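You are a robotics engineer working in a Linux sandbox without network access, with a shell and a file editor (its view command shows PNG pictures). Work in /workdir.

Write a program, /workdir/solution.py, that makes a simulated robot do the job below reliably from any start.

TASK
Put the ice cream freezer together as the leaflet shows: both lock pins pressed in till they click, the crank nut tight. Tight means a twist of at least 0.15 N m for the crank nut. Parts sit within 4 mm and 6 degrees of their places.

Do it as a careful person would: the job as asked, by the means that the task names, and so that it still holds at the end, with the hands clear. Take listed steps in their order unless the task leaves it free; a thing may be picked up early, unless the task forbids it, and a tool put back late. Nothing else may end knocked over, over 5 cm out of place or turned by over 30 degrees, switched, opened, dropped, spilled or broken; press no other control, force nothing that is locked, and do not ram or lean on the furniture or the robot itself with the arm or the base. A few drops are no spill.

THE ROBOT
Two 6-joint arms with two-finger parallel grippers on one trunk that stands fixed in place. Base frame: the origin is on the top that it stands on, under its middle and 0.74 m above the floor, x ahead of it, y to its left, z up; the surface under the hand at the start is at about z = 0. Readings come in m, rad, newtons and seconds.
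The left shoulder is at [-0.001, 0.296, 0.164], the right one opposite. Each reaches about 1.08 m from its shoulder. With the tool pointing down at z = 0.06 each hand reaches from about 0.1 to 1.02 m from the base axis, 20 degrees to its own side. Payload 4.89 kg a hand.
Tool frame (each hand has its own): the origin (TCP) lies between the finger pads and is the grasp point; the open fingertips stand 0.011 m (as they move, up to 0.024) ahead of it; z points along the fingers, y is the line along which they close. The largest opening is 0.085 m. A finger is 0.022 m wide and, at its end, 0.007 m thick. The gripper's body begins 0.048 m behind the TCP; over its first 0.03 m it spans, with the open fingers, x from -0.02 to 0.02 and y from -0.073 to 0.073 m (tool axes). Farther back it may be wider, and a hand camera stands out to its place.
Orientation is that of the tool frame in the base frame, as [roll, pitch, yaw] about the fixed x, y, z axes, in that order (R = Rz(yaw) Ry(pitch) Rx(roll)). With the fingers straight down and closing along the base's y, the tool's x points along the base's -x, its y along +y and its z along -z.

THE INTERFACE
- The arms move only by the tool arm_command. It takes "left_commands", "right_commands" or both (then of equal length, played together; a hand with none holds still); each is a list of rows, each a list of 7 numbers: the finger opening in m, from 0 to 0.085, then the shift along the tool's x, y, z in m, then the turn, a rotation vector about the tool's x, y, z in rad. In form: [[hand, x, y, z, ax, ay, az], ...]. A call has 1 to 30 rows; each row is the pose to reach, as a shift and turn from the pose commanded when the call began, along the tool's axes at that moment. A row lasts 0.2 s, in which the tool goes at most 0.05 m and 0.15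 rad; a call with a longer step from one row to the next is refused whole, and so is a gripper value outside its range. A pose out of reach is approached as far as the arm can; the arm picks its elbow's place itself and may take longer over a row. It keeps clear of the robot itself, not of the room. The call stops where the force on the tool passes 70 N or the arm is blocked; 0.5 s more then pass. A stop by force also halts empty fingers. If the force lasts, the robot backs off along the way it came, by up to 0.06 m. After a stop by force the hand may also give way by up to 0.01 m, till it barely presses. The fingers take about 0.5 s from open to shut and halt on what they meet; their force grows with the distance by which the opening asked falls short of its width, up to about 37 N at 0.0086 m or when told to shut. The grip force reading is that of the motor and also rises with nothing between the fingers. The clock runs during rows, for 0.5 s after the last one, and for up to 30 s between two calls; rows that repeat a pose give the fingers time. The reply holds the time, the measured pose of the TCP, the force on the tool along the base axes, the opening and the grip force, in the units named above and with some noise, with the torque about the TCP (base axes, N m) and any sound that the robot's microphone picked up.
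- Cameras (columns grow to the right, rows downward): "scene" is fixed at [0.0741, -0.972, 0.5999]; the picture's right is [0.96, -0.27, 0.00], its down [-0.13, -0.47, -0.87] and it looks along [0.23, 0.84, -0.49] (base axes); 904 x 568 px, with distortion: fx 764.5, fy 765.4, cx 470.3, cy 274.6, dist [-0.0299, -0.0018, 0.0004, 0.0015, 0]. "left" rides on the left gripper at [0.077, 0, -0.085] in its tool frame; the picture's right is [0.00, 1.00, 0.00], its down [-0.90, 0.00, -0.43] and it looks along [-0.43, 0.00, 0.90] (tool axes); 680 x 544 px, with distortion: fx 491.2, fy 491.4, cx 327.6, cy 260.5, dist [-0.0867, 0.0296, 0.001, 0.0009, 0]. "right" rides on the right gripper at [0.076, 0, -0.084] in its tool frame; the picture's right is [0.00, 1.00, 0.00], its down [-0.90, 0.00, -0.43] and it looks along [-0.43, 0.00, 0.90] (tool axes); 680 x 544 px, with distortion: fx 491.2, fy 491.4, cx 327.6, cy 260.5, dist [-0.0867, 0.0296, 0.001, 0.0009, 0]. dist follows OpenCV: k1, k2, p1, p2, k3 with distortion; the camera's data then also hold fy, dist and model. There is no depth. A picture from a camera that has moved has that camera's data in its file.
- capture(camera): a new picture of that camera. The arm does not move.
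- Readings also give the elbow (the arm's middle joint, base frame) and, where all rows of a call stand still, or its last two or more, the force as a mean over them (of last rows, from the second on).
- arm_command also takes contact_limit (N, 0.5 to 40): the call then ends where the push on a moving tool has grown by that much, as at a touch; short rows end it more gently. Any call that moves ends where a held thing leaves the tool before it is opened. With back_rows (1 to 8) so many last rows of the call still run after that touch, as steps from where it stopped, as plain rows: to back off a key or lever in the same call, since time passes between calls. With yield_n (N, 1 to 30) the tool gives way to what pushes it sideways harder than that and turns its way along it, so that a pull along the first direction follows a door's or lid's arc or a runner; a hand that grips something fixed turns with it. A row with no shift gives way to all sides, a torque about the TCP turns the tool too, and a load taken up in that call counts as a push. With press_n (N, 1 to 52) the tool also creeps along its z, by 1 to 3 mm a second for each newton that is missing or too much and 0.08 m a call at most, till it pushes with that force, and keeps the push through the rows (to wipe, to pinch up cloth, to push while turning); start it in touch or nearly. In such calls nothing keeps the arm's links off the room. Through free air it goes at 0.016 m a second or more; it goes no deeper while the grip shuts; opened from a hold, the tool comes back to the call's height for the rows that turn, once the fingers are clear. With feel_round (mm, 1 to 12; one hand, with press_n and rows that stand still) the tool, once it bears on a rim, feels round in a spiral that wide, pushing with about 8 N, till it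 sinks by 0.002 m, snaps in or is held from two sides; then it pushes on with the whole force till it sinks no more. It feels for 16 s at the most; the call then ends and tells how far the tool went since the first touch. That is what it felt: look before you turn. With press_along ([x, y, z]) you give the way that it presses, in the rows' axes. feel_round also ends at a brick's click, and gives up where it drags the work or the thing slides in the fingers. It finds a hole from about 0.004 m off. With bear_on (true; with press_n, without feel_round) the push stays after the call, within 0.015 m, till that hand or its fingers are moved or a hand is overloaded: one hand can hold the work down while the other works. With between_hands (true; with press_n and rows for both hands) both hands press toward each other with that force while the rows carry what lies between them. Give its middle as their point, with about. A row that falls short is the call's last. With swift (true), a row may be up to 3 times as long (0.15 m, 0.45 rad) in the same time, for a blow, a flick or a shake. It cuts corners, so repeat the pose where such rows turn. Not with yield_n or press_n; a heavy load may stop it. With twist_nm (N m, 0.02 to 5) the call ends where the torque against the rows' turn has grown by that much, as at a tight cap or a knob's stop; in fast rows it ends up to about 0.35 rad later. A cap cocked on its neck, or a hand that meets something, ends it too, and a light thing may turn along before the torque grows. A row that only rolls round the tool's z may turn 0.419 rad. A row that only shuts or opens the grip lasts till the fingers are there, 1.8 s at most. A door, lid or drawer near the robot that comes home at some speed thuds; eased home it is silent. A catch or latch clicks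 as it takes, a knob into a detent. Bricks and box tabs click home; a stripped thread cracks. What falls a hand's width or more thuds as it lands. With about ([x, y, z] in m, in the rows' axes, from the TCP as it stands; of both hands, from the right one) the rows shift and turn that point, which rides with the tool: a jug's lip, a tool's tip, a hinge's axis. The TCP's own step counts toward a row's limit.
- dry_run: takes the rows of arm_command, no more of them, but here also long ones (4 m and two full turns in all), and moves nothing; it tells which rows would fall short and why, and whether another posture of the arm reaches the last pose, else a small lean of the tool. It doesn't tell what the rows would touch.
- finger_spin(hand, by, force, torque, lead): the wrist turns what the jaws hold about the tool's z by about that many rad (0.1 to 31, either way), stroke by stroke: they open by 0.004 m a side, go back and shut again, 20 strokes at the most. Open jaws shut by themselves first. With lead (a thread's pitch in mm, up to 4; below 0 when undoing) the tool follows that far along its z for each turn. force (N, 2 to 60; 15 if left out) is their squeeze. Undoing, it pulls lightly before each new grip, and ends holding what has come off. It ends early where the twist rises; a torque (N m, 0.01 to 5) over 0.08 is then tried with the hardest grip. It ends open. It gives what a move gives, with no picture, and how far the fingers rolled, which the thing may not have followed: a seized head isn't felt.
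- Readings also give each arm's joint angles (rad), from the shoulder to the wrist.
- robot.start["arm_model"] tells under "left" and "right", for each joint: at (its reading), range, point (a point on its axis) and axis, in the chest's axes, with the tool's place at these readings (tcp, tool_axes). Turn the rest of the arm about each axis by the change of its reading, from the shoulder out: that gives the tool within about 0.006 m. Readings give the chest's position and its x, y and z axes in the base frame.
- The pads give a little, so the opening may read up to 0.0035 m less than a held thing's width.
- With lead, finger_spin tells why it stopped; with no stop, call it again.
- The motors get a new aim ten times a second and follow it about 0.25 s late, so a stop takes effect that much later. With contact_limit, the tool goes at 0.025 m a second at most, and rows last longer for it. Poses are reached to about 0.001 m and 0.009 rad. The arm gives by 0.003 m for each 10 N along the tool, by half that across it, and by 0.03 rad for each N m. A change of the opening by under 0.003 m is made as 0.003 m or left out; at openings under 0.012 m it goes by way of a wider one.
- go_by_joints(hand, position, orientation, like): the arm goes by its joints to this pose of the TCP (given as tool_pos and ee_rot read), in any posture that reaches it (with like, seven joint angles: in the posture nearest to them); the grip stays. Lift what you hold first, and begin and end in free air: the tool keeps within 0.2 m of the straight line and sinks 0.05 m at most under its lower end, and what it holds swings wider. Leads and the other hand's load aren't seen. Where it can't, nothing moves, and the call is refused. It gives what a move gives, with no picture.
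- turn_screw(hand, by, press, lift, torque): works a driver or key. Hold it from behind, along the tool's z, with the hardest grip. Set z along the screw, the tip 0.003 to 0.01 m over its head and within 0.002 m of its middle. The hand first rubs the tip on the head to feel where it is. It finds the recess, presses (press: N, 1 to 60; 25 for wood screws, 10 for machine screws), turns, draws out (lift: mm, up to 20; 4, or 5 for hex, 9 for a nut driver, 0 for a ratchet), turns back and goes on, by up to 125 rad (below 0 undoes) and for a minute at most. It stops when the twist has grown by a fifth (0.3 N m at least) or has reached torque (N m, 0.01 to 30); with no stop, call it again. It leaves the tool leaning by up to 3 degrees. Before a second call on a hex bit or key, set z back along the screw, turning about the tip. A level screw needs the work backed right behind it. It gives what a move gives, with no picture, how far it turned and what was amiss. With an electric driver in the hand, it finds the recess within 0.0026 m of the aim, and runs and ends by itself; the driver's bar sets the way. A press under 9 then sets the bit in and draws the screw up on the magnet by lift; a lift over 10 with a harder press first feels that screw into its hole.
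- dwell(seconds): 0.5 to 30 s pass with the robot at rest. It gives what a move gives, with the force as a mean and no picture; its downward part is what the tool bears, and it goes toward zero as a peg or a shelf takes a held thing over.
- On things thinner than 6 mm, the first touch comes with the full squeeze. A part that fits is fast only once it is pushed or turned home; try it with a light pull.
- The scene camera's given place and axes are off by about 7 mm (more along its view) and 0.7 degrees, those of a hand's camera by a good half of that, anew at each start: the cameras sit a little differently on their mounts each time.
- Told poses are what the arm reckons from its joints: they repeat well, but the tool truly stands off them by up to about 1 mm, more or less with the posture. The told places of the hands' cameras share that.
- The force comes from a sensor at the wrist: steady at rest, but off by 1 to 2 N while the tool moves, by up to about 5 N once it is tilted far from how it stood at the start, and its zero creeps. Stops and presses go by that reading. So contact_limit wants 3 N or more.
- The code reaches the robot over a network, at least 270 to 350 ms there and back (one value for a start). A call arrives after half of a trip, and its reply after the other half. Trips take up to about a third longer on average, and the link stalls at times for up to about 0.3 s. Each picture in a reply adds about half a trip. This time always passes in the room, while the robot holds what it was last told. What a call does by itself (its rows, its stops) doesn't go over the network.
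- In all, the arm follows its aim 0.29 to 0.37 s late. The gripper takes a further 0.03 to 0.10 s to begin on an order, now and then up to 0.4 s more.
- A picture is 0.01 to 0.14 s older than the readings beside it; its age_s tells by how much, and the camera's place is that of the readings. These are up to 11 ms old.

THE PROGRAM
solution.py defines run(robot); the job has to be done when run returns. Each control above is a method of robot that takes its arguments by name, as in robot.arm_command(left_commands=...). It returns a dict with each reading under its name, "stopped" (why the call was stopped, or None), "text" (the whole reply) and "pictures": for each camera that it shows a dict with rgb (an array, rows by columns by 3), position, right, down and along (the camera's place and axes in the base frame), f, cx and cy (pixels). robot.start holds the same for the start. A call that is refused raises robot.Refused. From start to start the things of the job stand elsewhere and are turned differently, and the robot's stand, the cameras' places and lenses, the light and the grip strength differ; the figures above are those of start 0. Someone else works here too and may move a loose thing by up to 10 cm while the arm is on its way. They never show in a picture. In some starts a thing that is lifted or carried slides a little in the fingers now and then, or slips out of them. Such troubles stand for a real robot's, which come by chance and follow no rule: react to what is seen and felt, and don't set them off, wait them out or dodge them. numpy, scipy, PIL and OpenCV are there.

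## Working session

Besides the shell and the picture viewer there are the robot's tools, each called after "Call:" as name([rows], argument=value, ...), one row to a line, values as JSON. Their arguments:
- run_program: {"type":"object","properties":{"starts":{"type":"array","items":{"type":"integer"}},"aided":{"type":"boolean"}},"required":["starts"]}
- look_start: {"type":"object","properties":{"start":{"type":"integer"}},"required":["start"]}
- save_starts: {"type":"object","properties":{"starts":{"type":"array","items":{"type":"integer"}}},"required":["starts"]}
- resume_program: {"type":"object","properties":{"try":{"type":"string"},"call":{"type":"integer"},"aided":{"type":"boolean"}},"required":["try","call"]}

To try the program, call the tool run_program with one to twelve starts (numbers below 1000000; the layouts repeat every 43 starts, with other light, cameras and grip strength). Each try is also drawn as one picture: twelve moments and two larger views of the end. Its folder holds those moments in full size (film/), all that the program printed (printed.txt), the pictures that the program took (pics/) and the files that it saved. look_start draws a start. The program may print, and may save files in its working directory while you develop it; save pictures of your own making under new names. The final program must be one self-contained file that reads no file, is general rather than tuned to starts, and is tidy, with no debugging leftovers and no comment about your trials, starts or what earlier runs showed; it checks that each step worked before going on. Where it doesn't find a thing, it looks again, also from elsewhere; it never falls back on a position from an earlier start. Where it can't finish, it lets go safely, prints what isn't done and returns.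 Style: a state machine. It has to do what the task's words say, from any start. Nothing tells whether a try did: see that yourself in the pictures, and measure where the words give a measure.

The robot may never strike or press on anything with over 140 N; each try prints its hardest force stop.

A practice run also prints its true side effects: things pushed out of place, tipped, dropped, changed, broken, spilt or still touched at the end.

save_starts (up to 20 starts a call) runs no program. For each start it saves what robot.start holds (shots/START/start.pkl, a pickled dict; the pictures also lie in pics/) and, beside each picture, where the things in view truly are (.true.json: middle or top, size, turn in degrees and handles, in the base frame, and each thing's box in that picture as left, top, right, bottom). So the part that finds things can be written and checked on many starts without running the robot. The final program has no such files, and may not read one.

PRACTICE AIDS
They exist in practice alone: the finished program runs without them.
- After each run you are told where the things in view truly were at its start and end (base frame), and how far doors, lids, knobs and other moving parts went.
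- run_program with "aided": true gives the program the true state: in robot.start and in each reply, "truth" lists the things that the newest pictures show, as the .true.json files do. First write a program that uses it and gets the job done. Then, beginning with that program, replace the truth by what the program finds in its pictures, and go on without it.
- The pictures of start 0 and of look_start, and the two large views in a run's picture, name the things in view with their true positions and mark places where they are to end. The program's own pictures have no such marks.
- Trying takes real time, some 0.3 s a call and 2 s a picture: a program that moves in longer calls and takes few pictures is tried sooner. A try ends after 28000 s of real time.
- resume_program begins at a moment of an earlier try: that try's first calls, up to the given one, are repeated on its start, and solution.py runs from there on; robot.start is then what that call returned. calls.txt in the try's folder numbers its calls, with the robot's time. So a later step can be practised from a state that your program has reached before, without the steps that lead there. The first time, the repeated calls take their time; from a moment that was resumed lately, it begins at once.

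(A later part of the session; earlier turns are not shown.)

View /workdir/dev/s1.png

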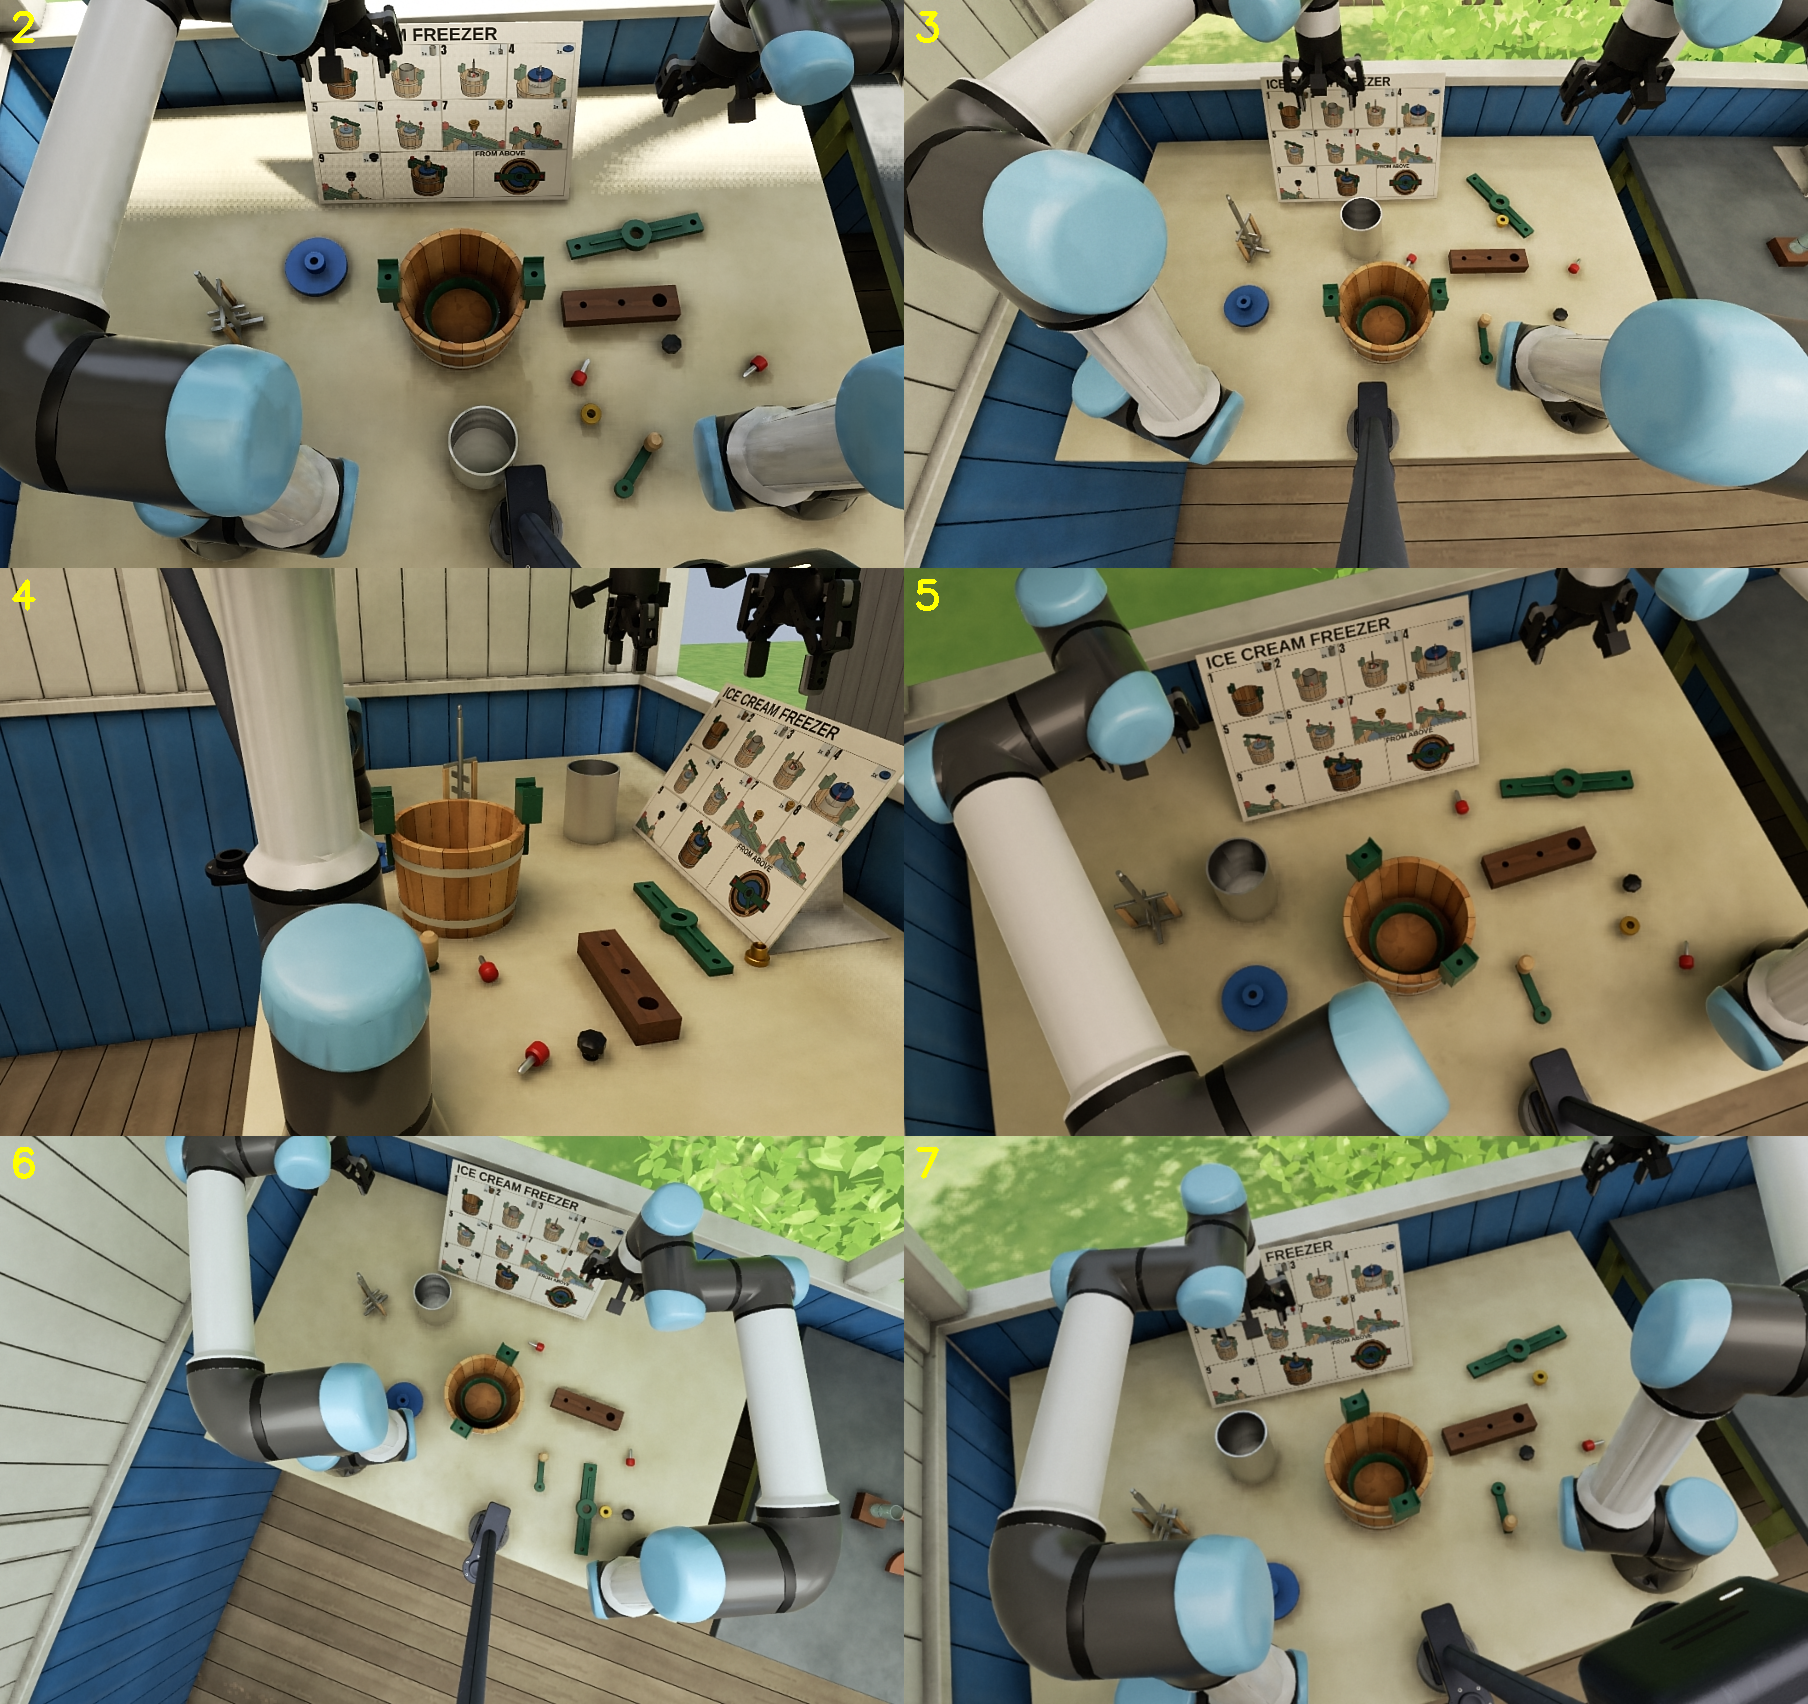

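View /workdir/dev/s2.png

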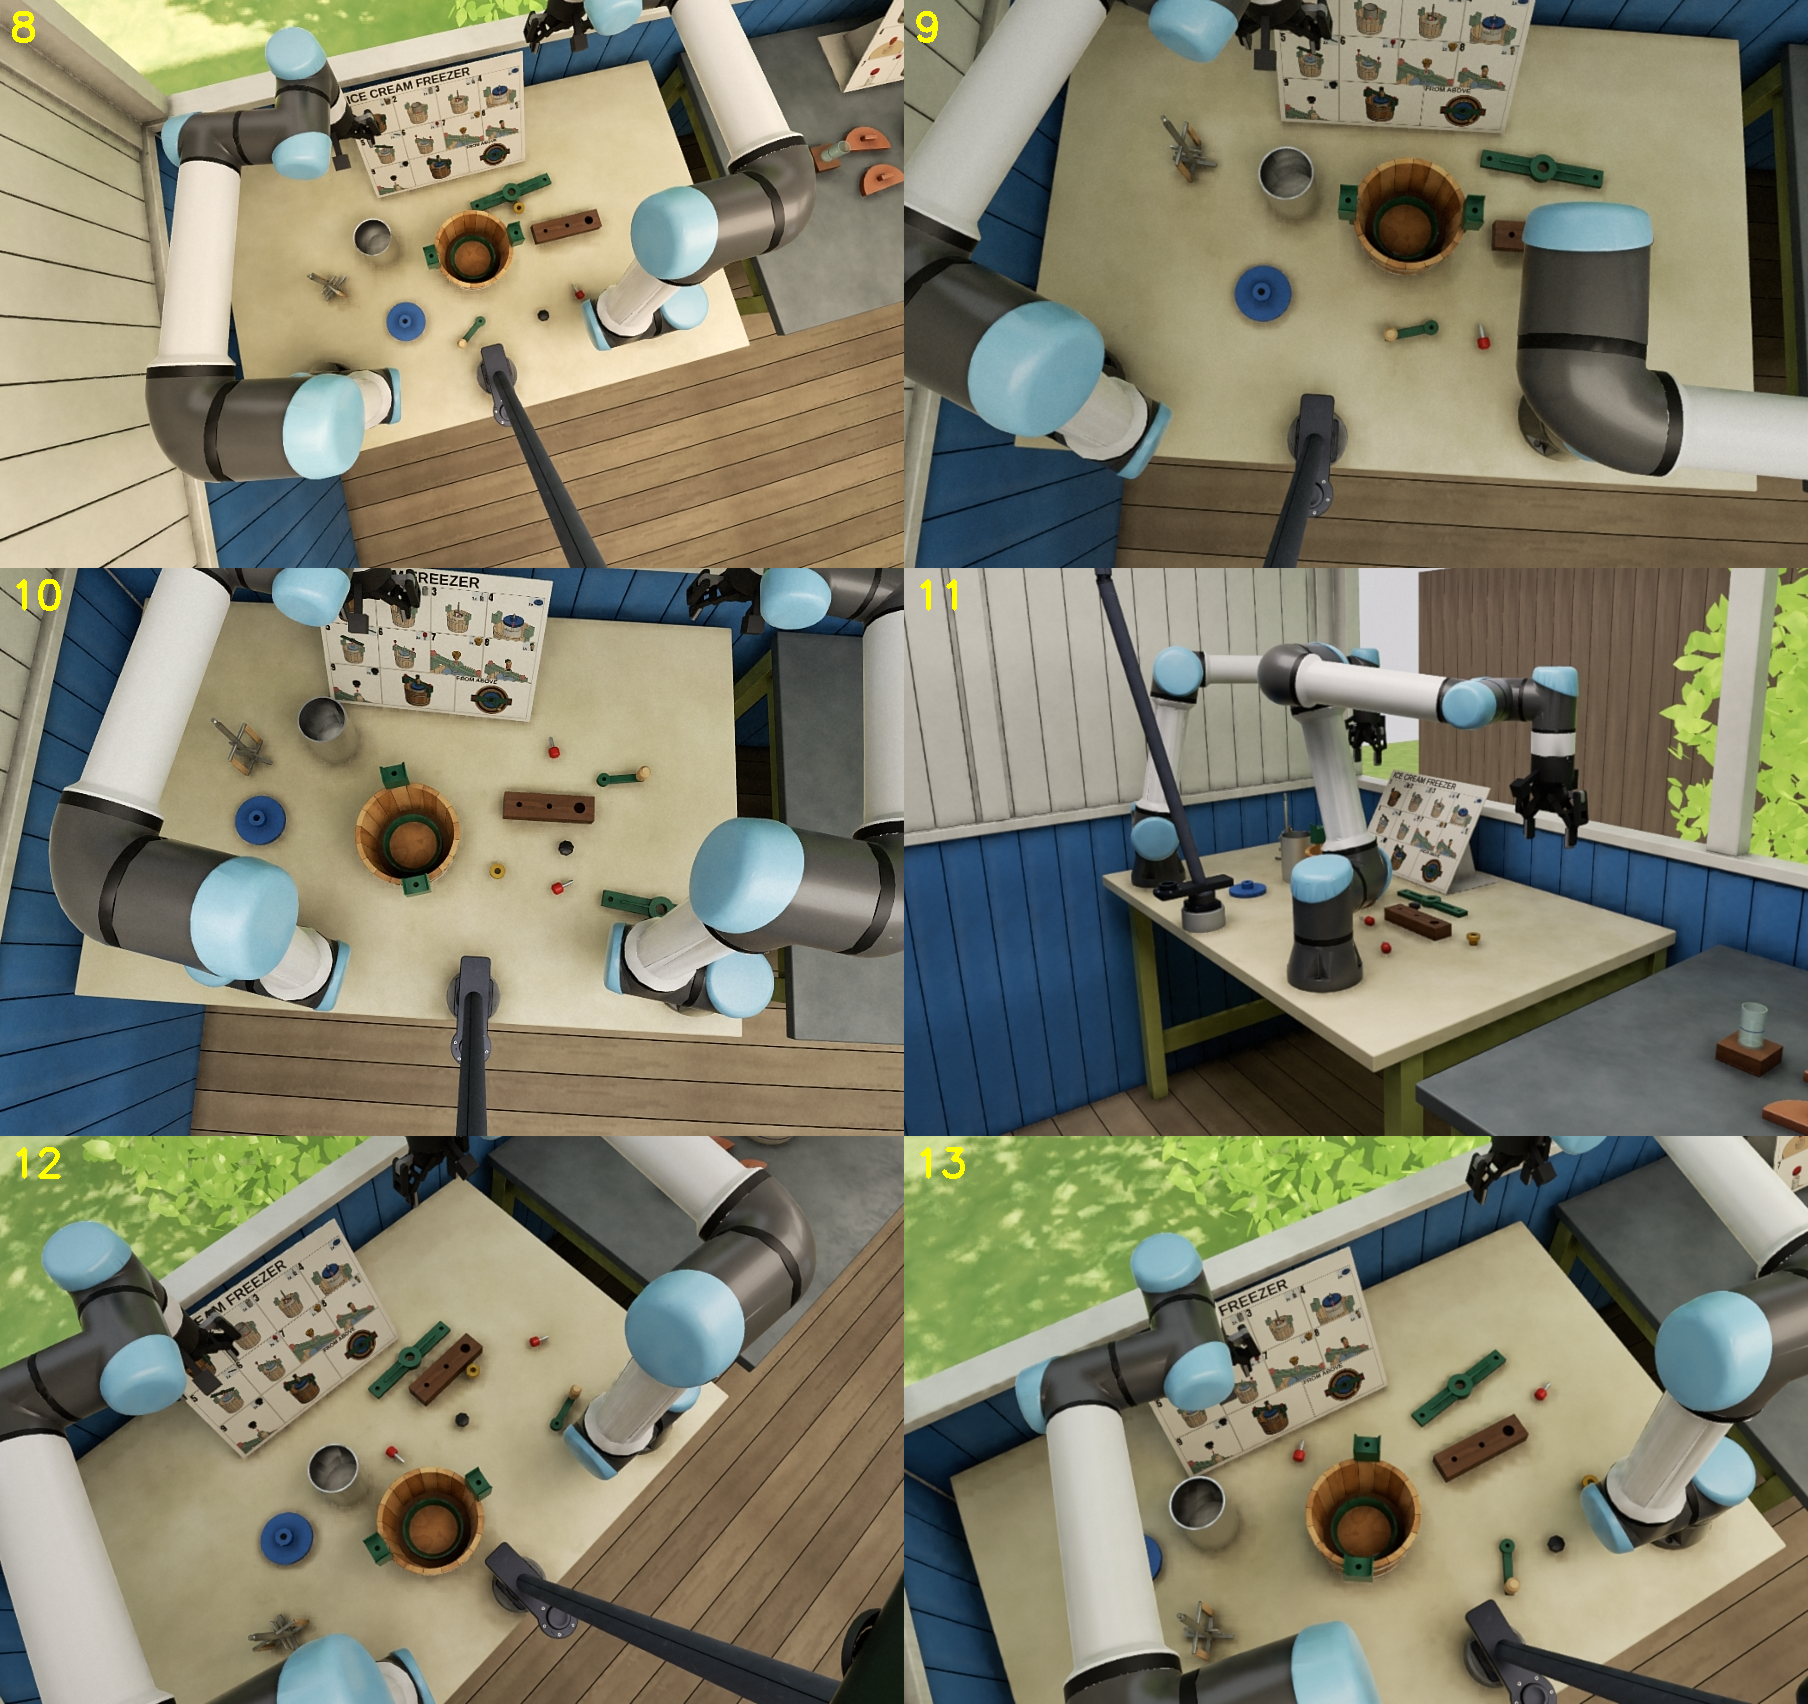

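```bash
cd /workdir; cat > dev/truth.py <<'E'
import json,glob
def truth(s):
    out={}
    for c in ('scene','left','right'):
        for f in glob.glob(f'/workdir/shots/{s}/pics/000_{c}.true.json'):
            cnt={}
            for t in json.load(open(f))['things']:
                key=(t['name'],tuple(t['centre']))
                out[key]=t
    return list(out.values())
if __name__=='__main__':
    import sys,collections
    by=collections.defaultdict(list)
    for s in range(33):
        for t in truth(s): by[t['name']].append((s,t))
    for n,l in by.items():
        print('==',n,len(l),set(tuple(t['size']) for s,t in l))
        print('  '+' | '.join(f"{s}:{t['centre'][0]:.2f},{t['centre'][1]:.2f},{t['centre'][2]*1000:.0f} y{t['yaw']:.0f}"+(f" t{t['tilt']}" if t['tilt'] else '') for s,t in l))
E
python3 dev/truth.py
```

```text
== freezer tub 33 {(0.228, 0.185, 0.187)}
  0:0.40,-0.07,94 y-90 | 1:0.32,0.04,94 y179 | 2:0.32,0.07,94 y-92 | 3:0.22,-0.03,94 y-88 | 4:0.22,0.01,94 y178 | 5:0.30,0.12,94 y22 | 6:0.30,0.13,94 y169 | 7:0.33,0.01,94 y6 | 8:0.30,-0.02,94 y-89 | 9:0.38,-0.13,94 y89 | 10:0.28,0.14,94 y-165 | 11:0.36,-0.06,94 y-89 | 12:0.19,0.04,94 y79 | 13:0.29,0.09,94 y-32 | 14:0.32,0.01,94 y-97 | 15:0.42,0.06,94 y-172 | 16:0.37,-0.01,94 y-90 | 17:0.22,0.09,94 y-65 | 18:0.23,-0.01,94 y113 | 19:0.34,0.05,94 y136 | 20:0.27,0.03,94 y67 | 21:0.25,0.09,94 y171 | 22:0.23,0.01,94 y-71 | 23:0.40,0.01,94 y-80 | 24:0.27,-0.07,94 y-173 | 25:0.37,0.09,94 y-88 | 26:0.41,0.01,94 y-82 | 27:0.28,0.16,94 y-6 | 28:0.38,0.12,94 y-2 | 29:0.37,0.03,94 y-90 | 30:0.40,0.02,94 y-82 | 31:0.32,0.03,94 y-86 | 32:0.42,0.09,94 y-67
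== cream can 33 {(0.092, 0.092, 0.128)}
  0:0.42,0.15,64 y-72 | 1:0.45,0.25,64 y-48 | 2:0.11,0.05,64 y-90 | 3:0.44,0.02,64 y29 | 4:0.50,0.21,64 y-64 | 5:0.46,0.34,64 y81 | 6:0.49,0.33,64 y72 | 7:0.46,0.23,64 y5 | 8:0.39,0.21,64 y-128 | 9:0.43,0.08,64 y86 | 10:0.49,0.31,64 y-89 | 11:0.37,0.17,64 y-105 | 12:0.38,0.11,64 y-149 | 13:0.43,0.32,64 y-14 | 14:0.25,0.39,64 y-100 | 15:0.17,0.04,64 y108 | 16:0.49,0.30,64 y-15 | 17:0.44,0.21,64 y-65 | 18:0.43,0.12,64 y95 | 19:0.50,0.14,64 y-51 | 20:0.49,0.23,64 y-56 | 21:0.39,0.31,64 y-43 | 22:0.45,0.12,64 y70 | 23:0.43,0.27,64 y40 | 24:0.44,0.14,64 y-154 | 25:0.53,0.51,64 y146 | 26:0.44,0.21,64 y173 | 27:0.36,0.36,64 y21 | 28:0.44,0.32,64 y178 | 29:0.16,0.14,64 y125 | 30:0.40,0.31,64 y72 | 31:0.42,0.27,64 y-165 | 32:0.18,0.33,64 y117
== dasher 33 {(0.082, 0.082, 0.208)}
  0:0.53,0.30,104 y-166 | 1:0.45,0.47,104 y-122 | 2:0.33,0.42,104 y-170 | 3:0.43,0.29,104 y166 | 4:0.30,0.39,104 y-154 | 5:0.46,0.49,104 y-92 | 6:0.44,0.49,104 y64 | 7:0.37,0.41,104 y-118 | 8:0.32,0.35,104 y39 | 9:0.48,0.27,104 y174 | 10:0.45,0.48,104 y-15 | 11:0.45,0.36,104 y-139 | 12:0.23,0.37,104 y-99 | 13:0.26,0.40,104 y-30 | 14:0.26,0.24,104 y-83 | 15:0.50,0.31,104 y148 | 16:0.54,0.44,104 y-91 | 17:0.46,0.43,104 y20 | 18:0.41,0.35,104 y-165 | 19:0.38,0.21,104 y9 | 20:0.49,0.06,104 y-99 | 21:0.30,0.53,104 y30 | 22:0.47,0.30,104 y44 | 23:0.58,0.36,104 y-58 | 24:0.53,0.34,104 y-18 | 25:0.39,0.39,104 y-98 | 26:0.51,0.40,104 y67 | 27:0.61,0.47,104 y-82 | 28:0.42,0.44,104 y16 | 29:0.41,0.24,104 y65 | 30:0.42,0.48,104 y-81 | 31:0.43,0.43,104 y137 | 32:0.48,0.40,104 y86
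== can lid 29 {(0.1, 0.1, 0.03)}
  0:0.20,0.25,15 y-161 | 1:0.29,0.27,15 y-153 | 2:0.43,0.30,15 y-88 | 3:0.27,0.28,15 y102 | 4:0.11,0.19,15 y-33 | 5:0.29,0.37,15 y71 | 6:0.23,0.32,15 y-103 | 7:0.20,0.25,15 y102 | 8:0.19,0.19,15 y-93 | 9:0.24,0.12,15 y27 | 10:0.32,0.45,15 y-95 | 11:0.20,0.16,15 y-170 | 12:0.38,0.26,15 y-95 | 13:0.44,0.47,15 y-125 | 14:0.06,0.15,15 y165 | 15:0.15,0.26,15 y-56 | 16:0.22,0.22,15 y-149 | 20:0.22,0.28,15 y7 | 21:0.02,0.18,15 y122 | 22:0.21,0.24,15 y-159 | 24:0.19,0.16,15 y81 | 25:0.23,0.30,15 y80 | 26:0.19,0.16,15 y-8 | 27:0.31,0.51,15 y93 | 28:0.29,0.42,15 y-172 | 29:0.24,0.32,15 y144 | 30:0.17,0.16,15 y24 | 31:0.21,0.27,15 y-148 | 32:0.15,0.17,15 y-55
== freezer bridge 33 {(0.228, 0.05, 0.018)}
  0:0.48,-0.39,9 y-70 | 1:0.46,-0.21,9 y-85 | 2:0.45,-0.23,9 y-80 | 3:0.55,-0.34,9 y-148 | 4:0.51,-0.11,9 y-91 | 5:0.49,-0.23,9 y-103 | 6:0.14,-0.21,9 y-167 | 7:0.53,-0.36,9 y98 | 8:0.46,-0.16,9 y-82 | 9:0.51,-0.38,9 y-97 | 10:0.18,-0.36,9 y82 | 11:0.51,-0.23,9 y-89 | 12:0.50,-0.17,9 y-86 | 13:0.46,-0.22,9 y-79 | 14:0.49,-0.32,9 y-127 | 15:0.51,-0.20,9 y-98 | 16:0.49,-0.27,9 y100 | 17:0.45,-0.20,9 y-87 | 18:0.55,-0.39,9 y169 | 19:0.48,-0.46,9 y-98 | 20:0.54,-0.37,9 y111 | 21:0.46,-0.11,9 y89 | 22:0.54,-0.38,9 y9 | 23:0.48,-0.32,9 y-89 | 24:0.45,-0.35,9 y-88 | 25:0.50,-0.20,9 y-73 | 26:0.53,-0.29,9 y-172 | 27:0.16,-0.22,9 y-136 | 28:0.48,-0.15,9 y-72 | 29:0.53,-0.31,9 y-120 | 30:0.49,-0.26,9 y-84 | 31:0.50,-0.26,9 y-101 | 32:0.47,-0.26,9 y-104
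== bearing bush 32 {(0.03, 0.03, 0.023)}
  0:0.45,-0.30,24 y6 | 1:0.49,-0.23,13 y114 t69 | 2:0.16,-0.11,12 y-82 | 3:0.49,-0.33,12 y40 | 4:0.57,-0.21,12 y-16 t180 | 5:0.22,-0.22,12 y-23 | 6:0.15,-0.26,12 y-36 | 7:0.45,-0.37,12 y87 | 8:0.41,-0.17,12 y90 | 9:0.39,-0.57,12 y-96 | 10:0.24,-0.03,12 y-149 | 11:0.40,-0.49,12 y-124 | 12:0.38,-0.25,12 y-16 | 13:0.17,-0.32,12 y-1 | 15:0.32,-0.30,12 y-76 | 16:0.28,-0.43,12 y148 | 17:0.52,-0.14,12 y-129 t180 | 18:0.41,-0.28,12 y-158 | 19:0.44,-0.50,13 y12 t69 | 20:0.35,-0.33,13 y113 t69 | 21:0.16,-0.28,12 y13 | 22:0.23,-0.34,13 y-58 t69 | 23:0.30,-0.19,12 y-93 | 24:0.44,-0.33,30 y170 | 25:0.29,-0.30,12 y-10 | 26:0.29,-0.41,12 y119 | 27:0.48,-0.11,12 y-28 | 28:0.50,-0.24,24 y-20 | 29:0.21,-0.36,12 y-44 | 30:0.32,-0.43,12 y45 | 31:0.55,-0.30,12 y94 t180 | 32:0.19,-0.08,12 y46
== lock pin 63 {(0.022, 0.022, 0.045)}
  0:0.23,-0.28,11 y128 t90 | 0:0.22,-0.40,11 y-25 t90 | 1:0.66,-0.18,11 y-19 t90 | 1:0.60,-0.18,11 y-58 t90 | 2:0.22,-0.11,11 y-33 t90 | 2:0.21,-0.37,11 y124 t90 | 3:0.36,-0.49,11 y-40 t90 | 3:0.38,-0.09,11 y147 t90 | 4:0.23,-0.33,11 y-140 t90 | 4:0.22,-0.16,11 y94 t90 | 5:0.15,-0.29,11 y-25 t90 | 5:0.51,-0.04,11 y-2 t90 | 6:0.30,-0.28,11 y17 t90 | 6:0.49,0.05,11 y89 t90 | 7:0.28,-0.41,11 y-91 t90 | 8:0.15,-0.26,11 y20 t90 | 9:0.19,-0.28,11 y13 t90 | 10:0.51,-0.14,11 y15 t90 | 10:0.22,-0.16,11 y-61 t90 | 11:0.30,-0.24,11 y97 t90 | 11:0.23,-0.39,11 y62 t90 | 12:0.33,-0.41,11 y-111 t90 | 12:0.35,-0.00,11 y-174 t90 | 13:0.48,0.12,11 y-40 t90 | 13:0.37,-0.36,11 y-68 t90 | 14:0.22,-0.39,11 y123 t90 | 14:0.36,-0.22,11 y-166 t90 | 15:0.21,-0.21,11 y100 t90 | 15:0.30,-0.23,11 y148 t90 | 16:0.24,-0.25,11 y-134 t90 | 16:0.51,0.10,11 y-62 t90 | 17:0.44,-0.05,11 y-165 t90 | 17:0.26,-0.41,11 y120 t90 | 18:0.41,-0.08,11 y-36 t90 | 18:0.25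,-0.38,11 y-48 t90 | 19:0.41,-0.07,11 y-72 t90 | 19:0.60,-0.47,11 y41 t90 | 20:0.44,-0.03,11 y-105 t90 | 20:0.28,-0.35,11 y14 t90 | 21:0.08,-0.28,11 y152 t90 | 21:0.25,-0.20,11 y-52 t90 | 22:0.50,-0.23,11 y141 t90 | 22:0.48,-0.10,11 y-75 t90 | 23:0.42,-0.30,11 y75 t90 | 23:0.61,-0.28,11 y1 t90 | 24:0.22,-0.35,11 y-111 t90 | 24:0.10,-0.11,11 y-31 t90 | 25:0.51,-0.02,11 y-106 t90 | 25:0.30,-0.44,11 y145 t90 | 26:0.29,-0.26,11 y88 t90 | 26:0.14,-0.29,11 y76 t90 | 27:0.35,-0.27,11 y35 t90 | 27:0.23,-0.07,11 y-42 t90 | 28:0.24,-0.13,11 y-40 t90 | 28:0.34,-0.27,11 y-153 t90 | 29:0.54,-0.07,11 y-27 t90 | 29:0.51,0.01,11 y-4 t90 | 30:0.18,-0.04,11 y-40 t90 | 30:0.28,-0.32,11 y-80 t90 | 31:0.22,-0.42,11 y-168 t90 | 31:0.38,-0.43,11 y30 t90 | 32:0.17,-0.26,11 y-65 t90 | 32:0.30,-0.41,11 y-76 t90
== crank nut 33 {(0.03, 0.03, 0.024)}
  0:0.24,-0.13,12 y-26 | 1:0.27,-0.15,12 y29 | 2:0.26,-0.25,12 y-139 | 3:0.23,-0.42,12 y-42 | 4:0.30,-0.32,12 y-83 | 5:0.29,-0.26,12 y-28 | 6:0.16,-0.31,12 y79 | 7:0.31,-0.28,12 y103 | 8:0.11,-0.16,12 y40 | 9:0.16,-0.53,12 y-178 | 10:0.29,-0.17,12 y34 | 11:0.44,-0.25,12 y-163 | 12:0.31,-0.15,12 y-55 | 13:0.10,-0.20,12 y170 | 14:0.16,-0.00,12 y142 | 15:0.46,-0.35,12 y-46 | 16:0.21,-0.45,12 y-21 | 17:0.29,-0.15,12 y39 | 18:0.23,-0.28,12 y-130 | 19:0.31,-0.28,12 y96 | 20:0.23,-0.36,12 y169 | 21:0.25,-0.28,12 y-3 | 22:0.34,-0.21,12 y-135 | 23:0.25,-0.44,12 y98 | 24:0.51,-0.25,12 y134 | 25:0.15,-0.05,12 y-142 | 26:0.09,-0.15,12 y-52 | 27:0.28,0.00,12 y-175 | 28:0.22,-0.20,12 y-38 | 29:0.29,-0.15,12 y-140 | 30:0.31,-0.20,12 y5 | 31:0.29,-0.26,12 y18 | 32:0.30,-0.21,12 y-64
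== leaflet 33 {(0.42, 0.193, 0.265)}
  0:0.68,-0.06,133 y-91 | 1:0.68,0.09,133 y-93 | 2:0.63,0.08,133 y-92 | 3:0.67,0.03,133 y-89 | 4:0.68,0.01,133 y-91 | 5:0.68,0.10,133 y-92 | 6:0.69,0.16,133 y-89 | 7:0.68,0.06,133 y-94 | 8:0.63,-0.02,133 y-89 | 9:0.67,-0.10,133 y-90 | 10:0.67,0.12,133 y-93 | 11:0.69,0.01,133 y-92 | 12:0.66,0.02,133 y-91 | 13:0.63,0.11,133 y-90 | 14:0.56,0.06,133 y-89 | 15:0.67,0.05,133 y-89 | 16:0.68,0.08,133 y-87 | 17:0.65,0.17,133 y-97 | 18:0.64,-0.02,133 y-92 | 19:0.68,-0.14,133 y-89 | 20:0.68,0.03,133 y-89 | 21:0.63,0.11,133 y-92 | 22:0.66,0.04,133 y-89 | 23:0.67,0.02,133 y-87 | 24:0.67,-0.11,133 y-89 | 25:0.68,0.10,133 y-90 | 26:0.68,0.06,133 y-94 | 27:0.68,0.17,133 y-91 | 28:0.67,0.24,133 y-94 | 29:0.69,0.06,133 y-90 | 30:0.67,0.09,133 y-87 | 31:0.65,0.11,133 y-102 | 32:0.68,0.11,133 y-92
== pin holder 26 {(0.18, 0.05, 0.03)}
  0:0.38,-0.33,15 y-90 | 1:0.38,-0.18,15 y-90 | 2:0.33,-0.18,15 y-90 | 3:0.38,-0.28,15 y-90 | 4:0.38,-0.23,15 y-90 | 5:0.38,-0.13,15 y-90 | 6:0.38,-0.13,15 y-90 | 8:0.33,-0.28,15 y-90 | 12:0.42,-0.21,15 y-87 | 14:0.28,-0.23,15 y-90 | 15:0.38,-0.23,15 y-90 | 16:0.38,-0.23,15 y-90 | 18:0.37,-0.33,15 y-92 | 19:0.38,-0.43,15 y-90 | 20:0.38,-0.27,15 y-70 | 21:0.33,-0.18,15 y-90 | 23:0.38,-0.23,15 y-90 | 24:0.38,-0.33,15 y-90 | 25:0.38,-0.18,15 y-90 | 26:0.38,-0.23,15 y-90 | 27:0.38,-0.13,15 y-90 | 28:0.38,-0.13,15 y-90 | 29:0.38,-0.23,15 y-90 | 30:0.38,-0.23,15 y-90 | 31:0.38,-0.23,15 y-90 | 32:0.38,-0.23,15 y-90
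== freezer crank 31 {(0.1, 0.025, 0.052)}
  1:0.11,-0.14,26 y-139 | 2:0.08,-0.17,26 y-38 | 3:0.18,-0.24,26 y-1 | 4:0.12,-0.15,26 y22 | 5:0.17,-0.04,26 y1 | 6:0.18,-0.07,26 y15 | 7:0.22,-0.20,26 y170 | 8:0.12,0.04,26 y126 | 9:0.19,-0.15,26 y105 | 10:0.45,-0.28,26 y-82 | 12:0.18,-0.33,26 y-76 | 13:0.11,-0.10,26 y150 | 14:0.14,-0.17,26 y30 | 15:0.26,-0.01,26 y-84 | 16:0.17,0.06,26 y14 | 17:0.23,-0.23,26 y121 | 18:0.23,-0.22,26 y-180 | 19:0.40,-0.18,26 y109 | 20:0.23,-0.25,26 y74 | 21:0.19,-0.08,26 y-2 | 22:0.34,-0.50,26 y26 | 23:0.37,-0.43,26 y149 | 24:0.28,-0.26,26 y29 | 25:0.28,-0.12,26 y165 | 26:0.16,0.03,26 y149 | 27:0.53,-0.01,26 y124 | 28:0.33,-0.35,26 y4 | 29:0.21,-0.27,26 y153 | 30:0.15,-0.23,26 y107 | 31:0.21,-0.17,26 y4 | 32:0.14,-0.17,26 y-60
```

```bash
cd /workdir; cat > dev/base.py <<'E'
import numpy as np, cv2, pickle, time
from scipy.spatial.transform import Rotation as Rot
np.set_printoptions(precision=4,suppress=True,linewidth=150)
def rpy(r): return Rot.from_euler('xyz',r).as_matrix()
def rotv(v): return Rot.from_rotvec(v).as_matrix()
DOWN=np.diag([-1.,1,-1])
def down(yaw=0,pitch=0):
    return rotv([0,0,yaw])@rotv([0,pitch,0])@DOWN
class Arm:
    def __init__(s,robot,name):
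        s.r=robot; s.n=name; s.last=robot.start; s.sync(); s.w=0.085
    def sync(s):
        s.p=np.array(s.last[s.n+'_tool_pos']); s.R=rpy(s.last[s.n+'_ee_rot'])
    def move(s,p=None,R=None,w=None,v=0.04,a=0.12,hold=0,**kw):
        p=s.p if p is None else np.array(p,float); R=s.R if R is None else R
        if w is not None: s.w=w
        d=p-s.p; rv=Rot.from_matrix(s.R.T@R).as_rotvec()
        n=max(1,int(np.ceil(max(np.linalg.norm(d)/v,np.linalg.norm(rv)/a))))
        pts=[(s.p+d*(i+1)/n,s.R@rotv(rv*(i+1)/n)) for i in range(n)]+[(p,R)]*hold
        while pts:
            ch,pts=pts[:30],pts[30:]
            rows=[[s.w]+list(s.R.T@(q-s.p))+list(Rot.from_matrix(s.R.T@Q).as_rotvec()) for q,Q in ch]
            rows=[[float(x) for x in r] for r in rows]
            s.last=s.r.arm_command(**{s.n+'_commands':rows},**kw)
            s.p,s.R=ch[-1]
            if s.last['stopped']:
                print('STOP',s.last['stopped']); s.sync(); break
        return s.last
    def cam_at(s,target,dist,R):
        cam=np.array([0.0765,0,-0.0845]); al=np.array([-0.431,0,0.902])
        return np.array(target)-R@(cam+al*dist)
E
cat dev/base.py - > solution.py <<'E'
def run(robot):
    print([m for m in dir(robot) if not m.startswith('_')])
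    L=Arm(robot,'left'); R=Arm(robot,'right')
    r=L.move([0.45,0.35,0.40])
    print(r['text']); print(r.keys(), list(r['pictures'].keys()))
    print(L.p, r['left_tool_pos'], r['left_ee_rot'])
    R.move([0.44,-0.3,0.42])
    # leaflet
    Q=down(np.pi,0.0)
    Q=down(0,-0.45)
    for y in (-0.16,0.04):
      for (x,z) in ((0.70,0.19),(0.63,0.085)):
        p=R.cam_at([x,y,z],0.235,Q)
        print(p)
        r=R.move(p,Q)
        print(R.p,r['right_tool_pos'],r['right_ee_rot'],r['time_s'],list(r['pictures'].keys()))
        c=robot.capture(camera='right')
    print(c['text']); print(c.keys())
E
```

```text
(no output)
```

Call:
run_program(starts=[0], aided=true)

```text
start 0: the program ran to its end; ended at 16 s after 10 calls; force stops 0; side effects: none; picture: runs/004_start0/film.png
truly, at the start (base frame, m): freezer tub middle [0.4, -0.075, 0.094], turned -90.0 degrees; cream can middle [0.424, 0.154, 0.064], turned -72.0 degrees; dasher middle [0.532, 0.303, 0.104], turned -166.0 degrees; can lid middle [0.198, 0.25, 0.015], turned -161.0 degrees; freezer bridge middle [0.483, -0.391, 0.009], turned -70.0 degrees; bearing bush middle [0.454, -0.303, 0.024], turned 6.0 degrees; lock pin middle [0.229, -0.282, 0.011], turned 128.0 degrees; lock pin middle [0.219, -0.396, 0.011], turned -25.0 degrees; crank nut middle [0.241, -0.128, 0.012], turned -26.0 degrees; leaflet middle [0.677, -0.057, 0.133], turned -91.0 degrees; pin holder middle [0.375, -0.33, 0.015], turned -90.0 degrees
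truly, at the end (base frame, m): freezer tub middle [0.4, -0.075, 0.094], turned -90.0 degrees; cream can middle [0.424, 0.154, 0.064], turned -72.0 degrees; dasher middle [0.532, 0.303, 0.104], turned -166.0 degrees; can lid middle [0.198, 0.25, 0.015], turned -161.0 degrees; freezer bridge middle [0.483, -0.391, 0.009], turned -70.0 degrees; bearing bush middle [0.454, -0.303, 0.024], turned 6.0 degrees; freezer crank middle [0.18, -0.033, 0.026], turned -76.0 degrees; lock pin middle [0.229, -0.282, 0.011], turned 128.0 degrees; lock pin middle [0.219, -0.396, 0.011], turned -25.0 degrees; crank nut middle [0.241, -0.128, 0.012], turned -26.0 degrees; leaflet middle [0.677, -0.057, 0.133], turned -91.0 degrees; pin holder middle [0.375, -0.33, 0.015], turned -90.0 degrees
['Refused', 'start']
time_s: 2.7
left_tool_pos: [0.4498, 0.3496, 0.4]
left_ee_rot: [-3.138, 0.002, -3.142]
left_ft_force: [0.0, 0.0, -0.1]
left_torque: [0.01, -0.02, 0.0]
left_width: 0.0851
left_finger_force: 0.1
left_joint angles: [-0.169, -0.272, 0.0, 1.669, 1.398, 1.567, -0.168]
left_elbow: [-0.0511, 0.394, 0.573]
right_tool_pos: [0.4398, -0.4453, 0.2958]
right_ee_rot: [-3.142, 0.0, 3.141]
right_ft_force: [-0.2, 0.2, 0.0]
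right_torque: [-0.02, -0.03, -0.01]
right_width: 0.0851
right_finger_force: 0.1
right_joint angles: [-0.428, -0.323, 0.0, 1.967, 1.646, 1.571, -0.428]
right_elbow: [-0.0602, -0.358, 0.5669]
left joints allow a turn about the tool's z of: [2.793, -3.142]
chest position: [-0.0001, 0.0001, 0.1642]
chest axes: [[1.0, 0.0001, 0.0], [-0.0001, 1.0, 0.0], [0.0, 0.0, 1.0]]
dict_keys(['stopped', 'text', 'time_s', 'left_tool_pos', 'left_ee_rot', 'left_ft_force', 'left_torque', 'left_width', 'left_finger_force', 'left_joint angles', 'left_elbow', 'right_tool_pos', 'right_ee_rot', 'right_ft_force', 'right_torque', 'right_width', 'right_finger_force', 'right_joint angles', 'right_elbow', "left joints allow a turn about the tool's z of", 'chest position', 'chest axes', 'truth', 'pictures']) []
[0.45 0.35 0.4 ] [0.4498, 0.3496, 0.4] [-3.138, 0.002, -3.142]
[ 0.6222 -0.16    0.294 ]
[ 0.6222 -0.16    0.294 ] [0.6219, -0.1595, 0.2946] [-3.136, 0.447, -3.138] 7.2 []
[ 0.5522 -0.16    0.189 ]
[ 0.5522 -0.16    0.189 ] [0.5522, -0.1599, 0.1887] [-3.138, 0.451, -3.14] 9.6 []
[0.6222 0.04   0.294 ]
[0.6222 0.04   0.294 ] [0.6216, 0.0399, 0.2938] [-3.136, 0.447, 3.142] 12.4 []
[0.5522 0.04   0.189 ]
[0.5522 0.04   0.189 ] [0.5519, 0.0394, 0.189] [-3.138, 0.45, 3.141] 14.9 []
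taken
dict_keys(['stopped', 'text', 'taken', 'truth', 'pictures'])
```

```bash
cd /workdir; ls -R runs/004_start0; cat runs/004_start0/calls.txt; python3 - <<'E'
import cv2,glob,numpy as np
fs=sorted(glob.glob('runs/004_start0/pics/*right.png'))
print(fs)
ims=[cv2.rotate(cv2.imread(f),cv2.ROTATE_180) for f in fs[-4:]]
im=np.vstack([np.hstack([ims[2],ims[0]]),np.hstack([ims[3],ims[1]])])
cv2.imwrite('dev/v.png',cv2.resize(im,None,fx=1.4,fy=1.4,interpolation=cv2.INTER_CUBIC))
E
```

```text
runs/004_start0:
calls.txt
film
film.png
pics
printed.txt
solution.py

runs/004_start0/film:
00_0s.png
01_0s.png
02_7s.png
03_7s.png
04_7s.png
05_7s.png
06_12s.png
07_12s.png
08_12s.png
09_12s.png
10_16s.png
11_16s.png

runs/004_start0/pics:
000_left.json
000_left.png
000_right.json
000_right.png
000_scene.json
000_scene.png
005_right.json
005_right.png
007_right.json
007_right.png
010_right.json
010_right.png
012_right.json
012_right.png
1 2.7 s arm_command
2 4.7 s arm_command
3 7.2 s arm_command
4 7.6 s capture
5 9.6 s arm_command
6 10.0 s capture
7 12.4 s arm_command
8 12.8 s capture
9 14.9 s arm_command
10 15.3 s capture
['runs/004_start0/pics/000_right.png', 'runs/004_start0/pics/005_right.png', 'runs/004_start0/pics/007_right.png', 'runs/004_start0/pics/010_right.png', 'runs/004_start0/pics/012_right.png']
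```

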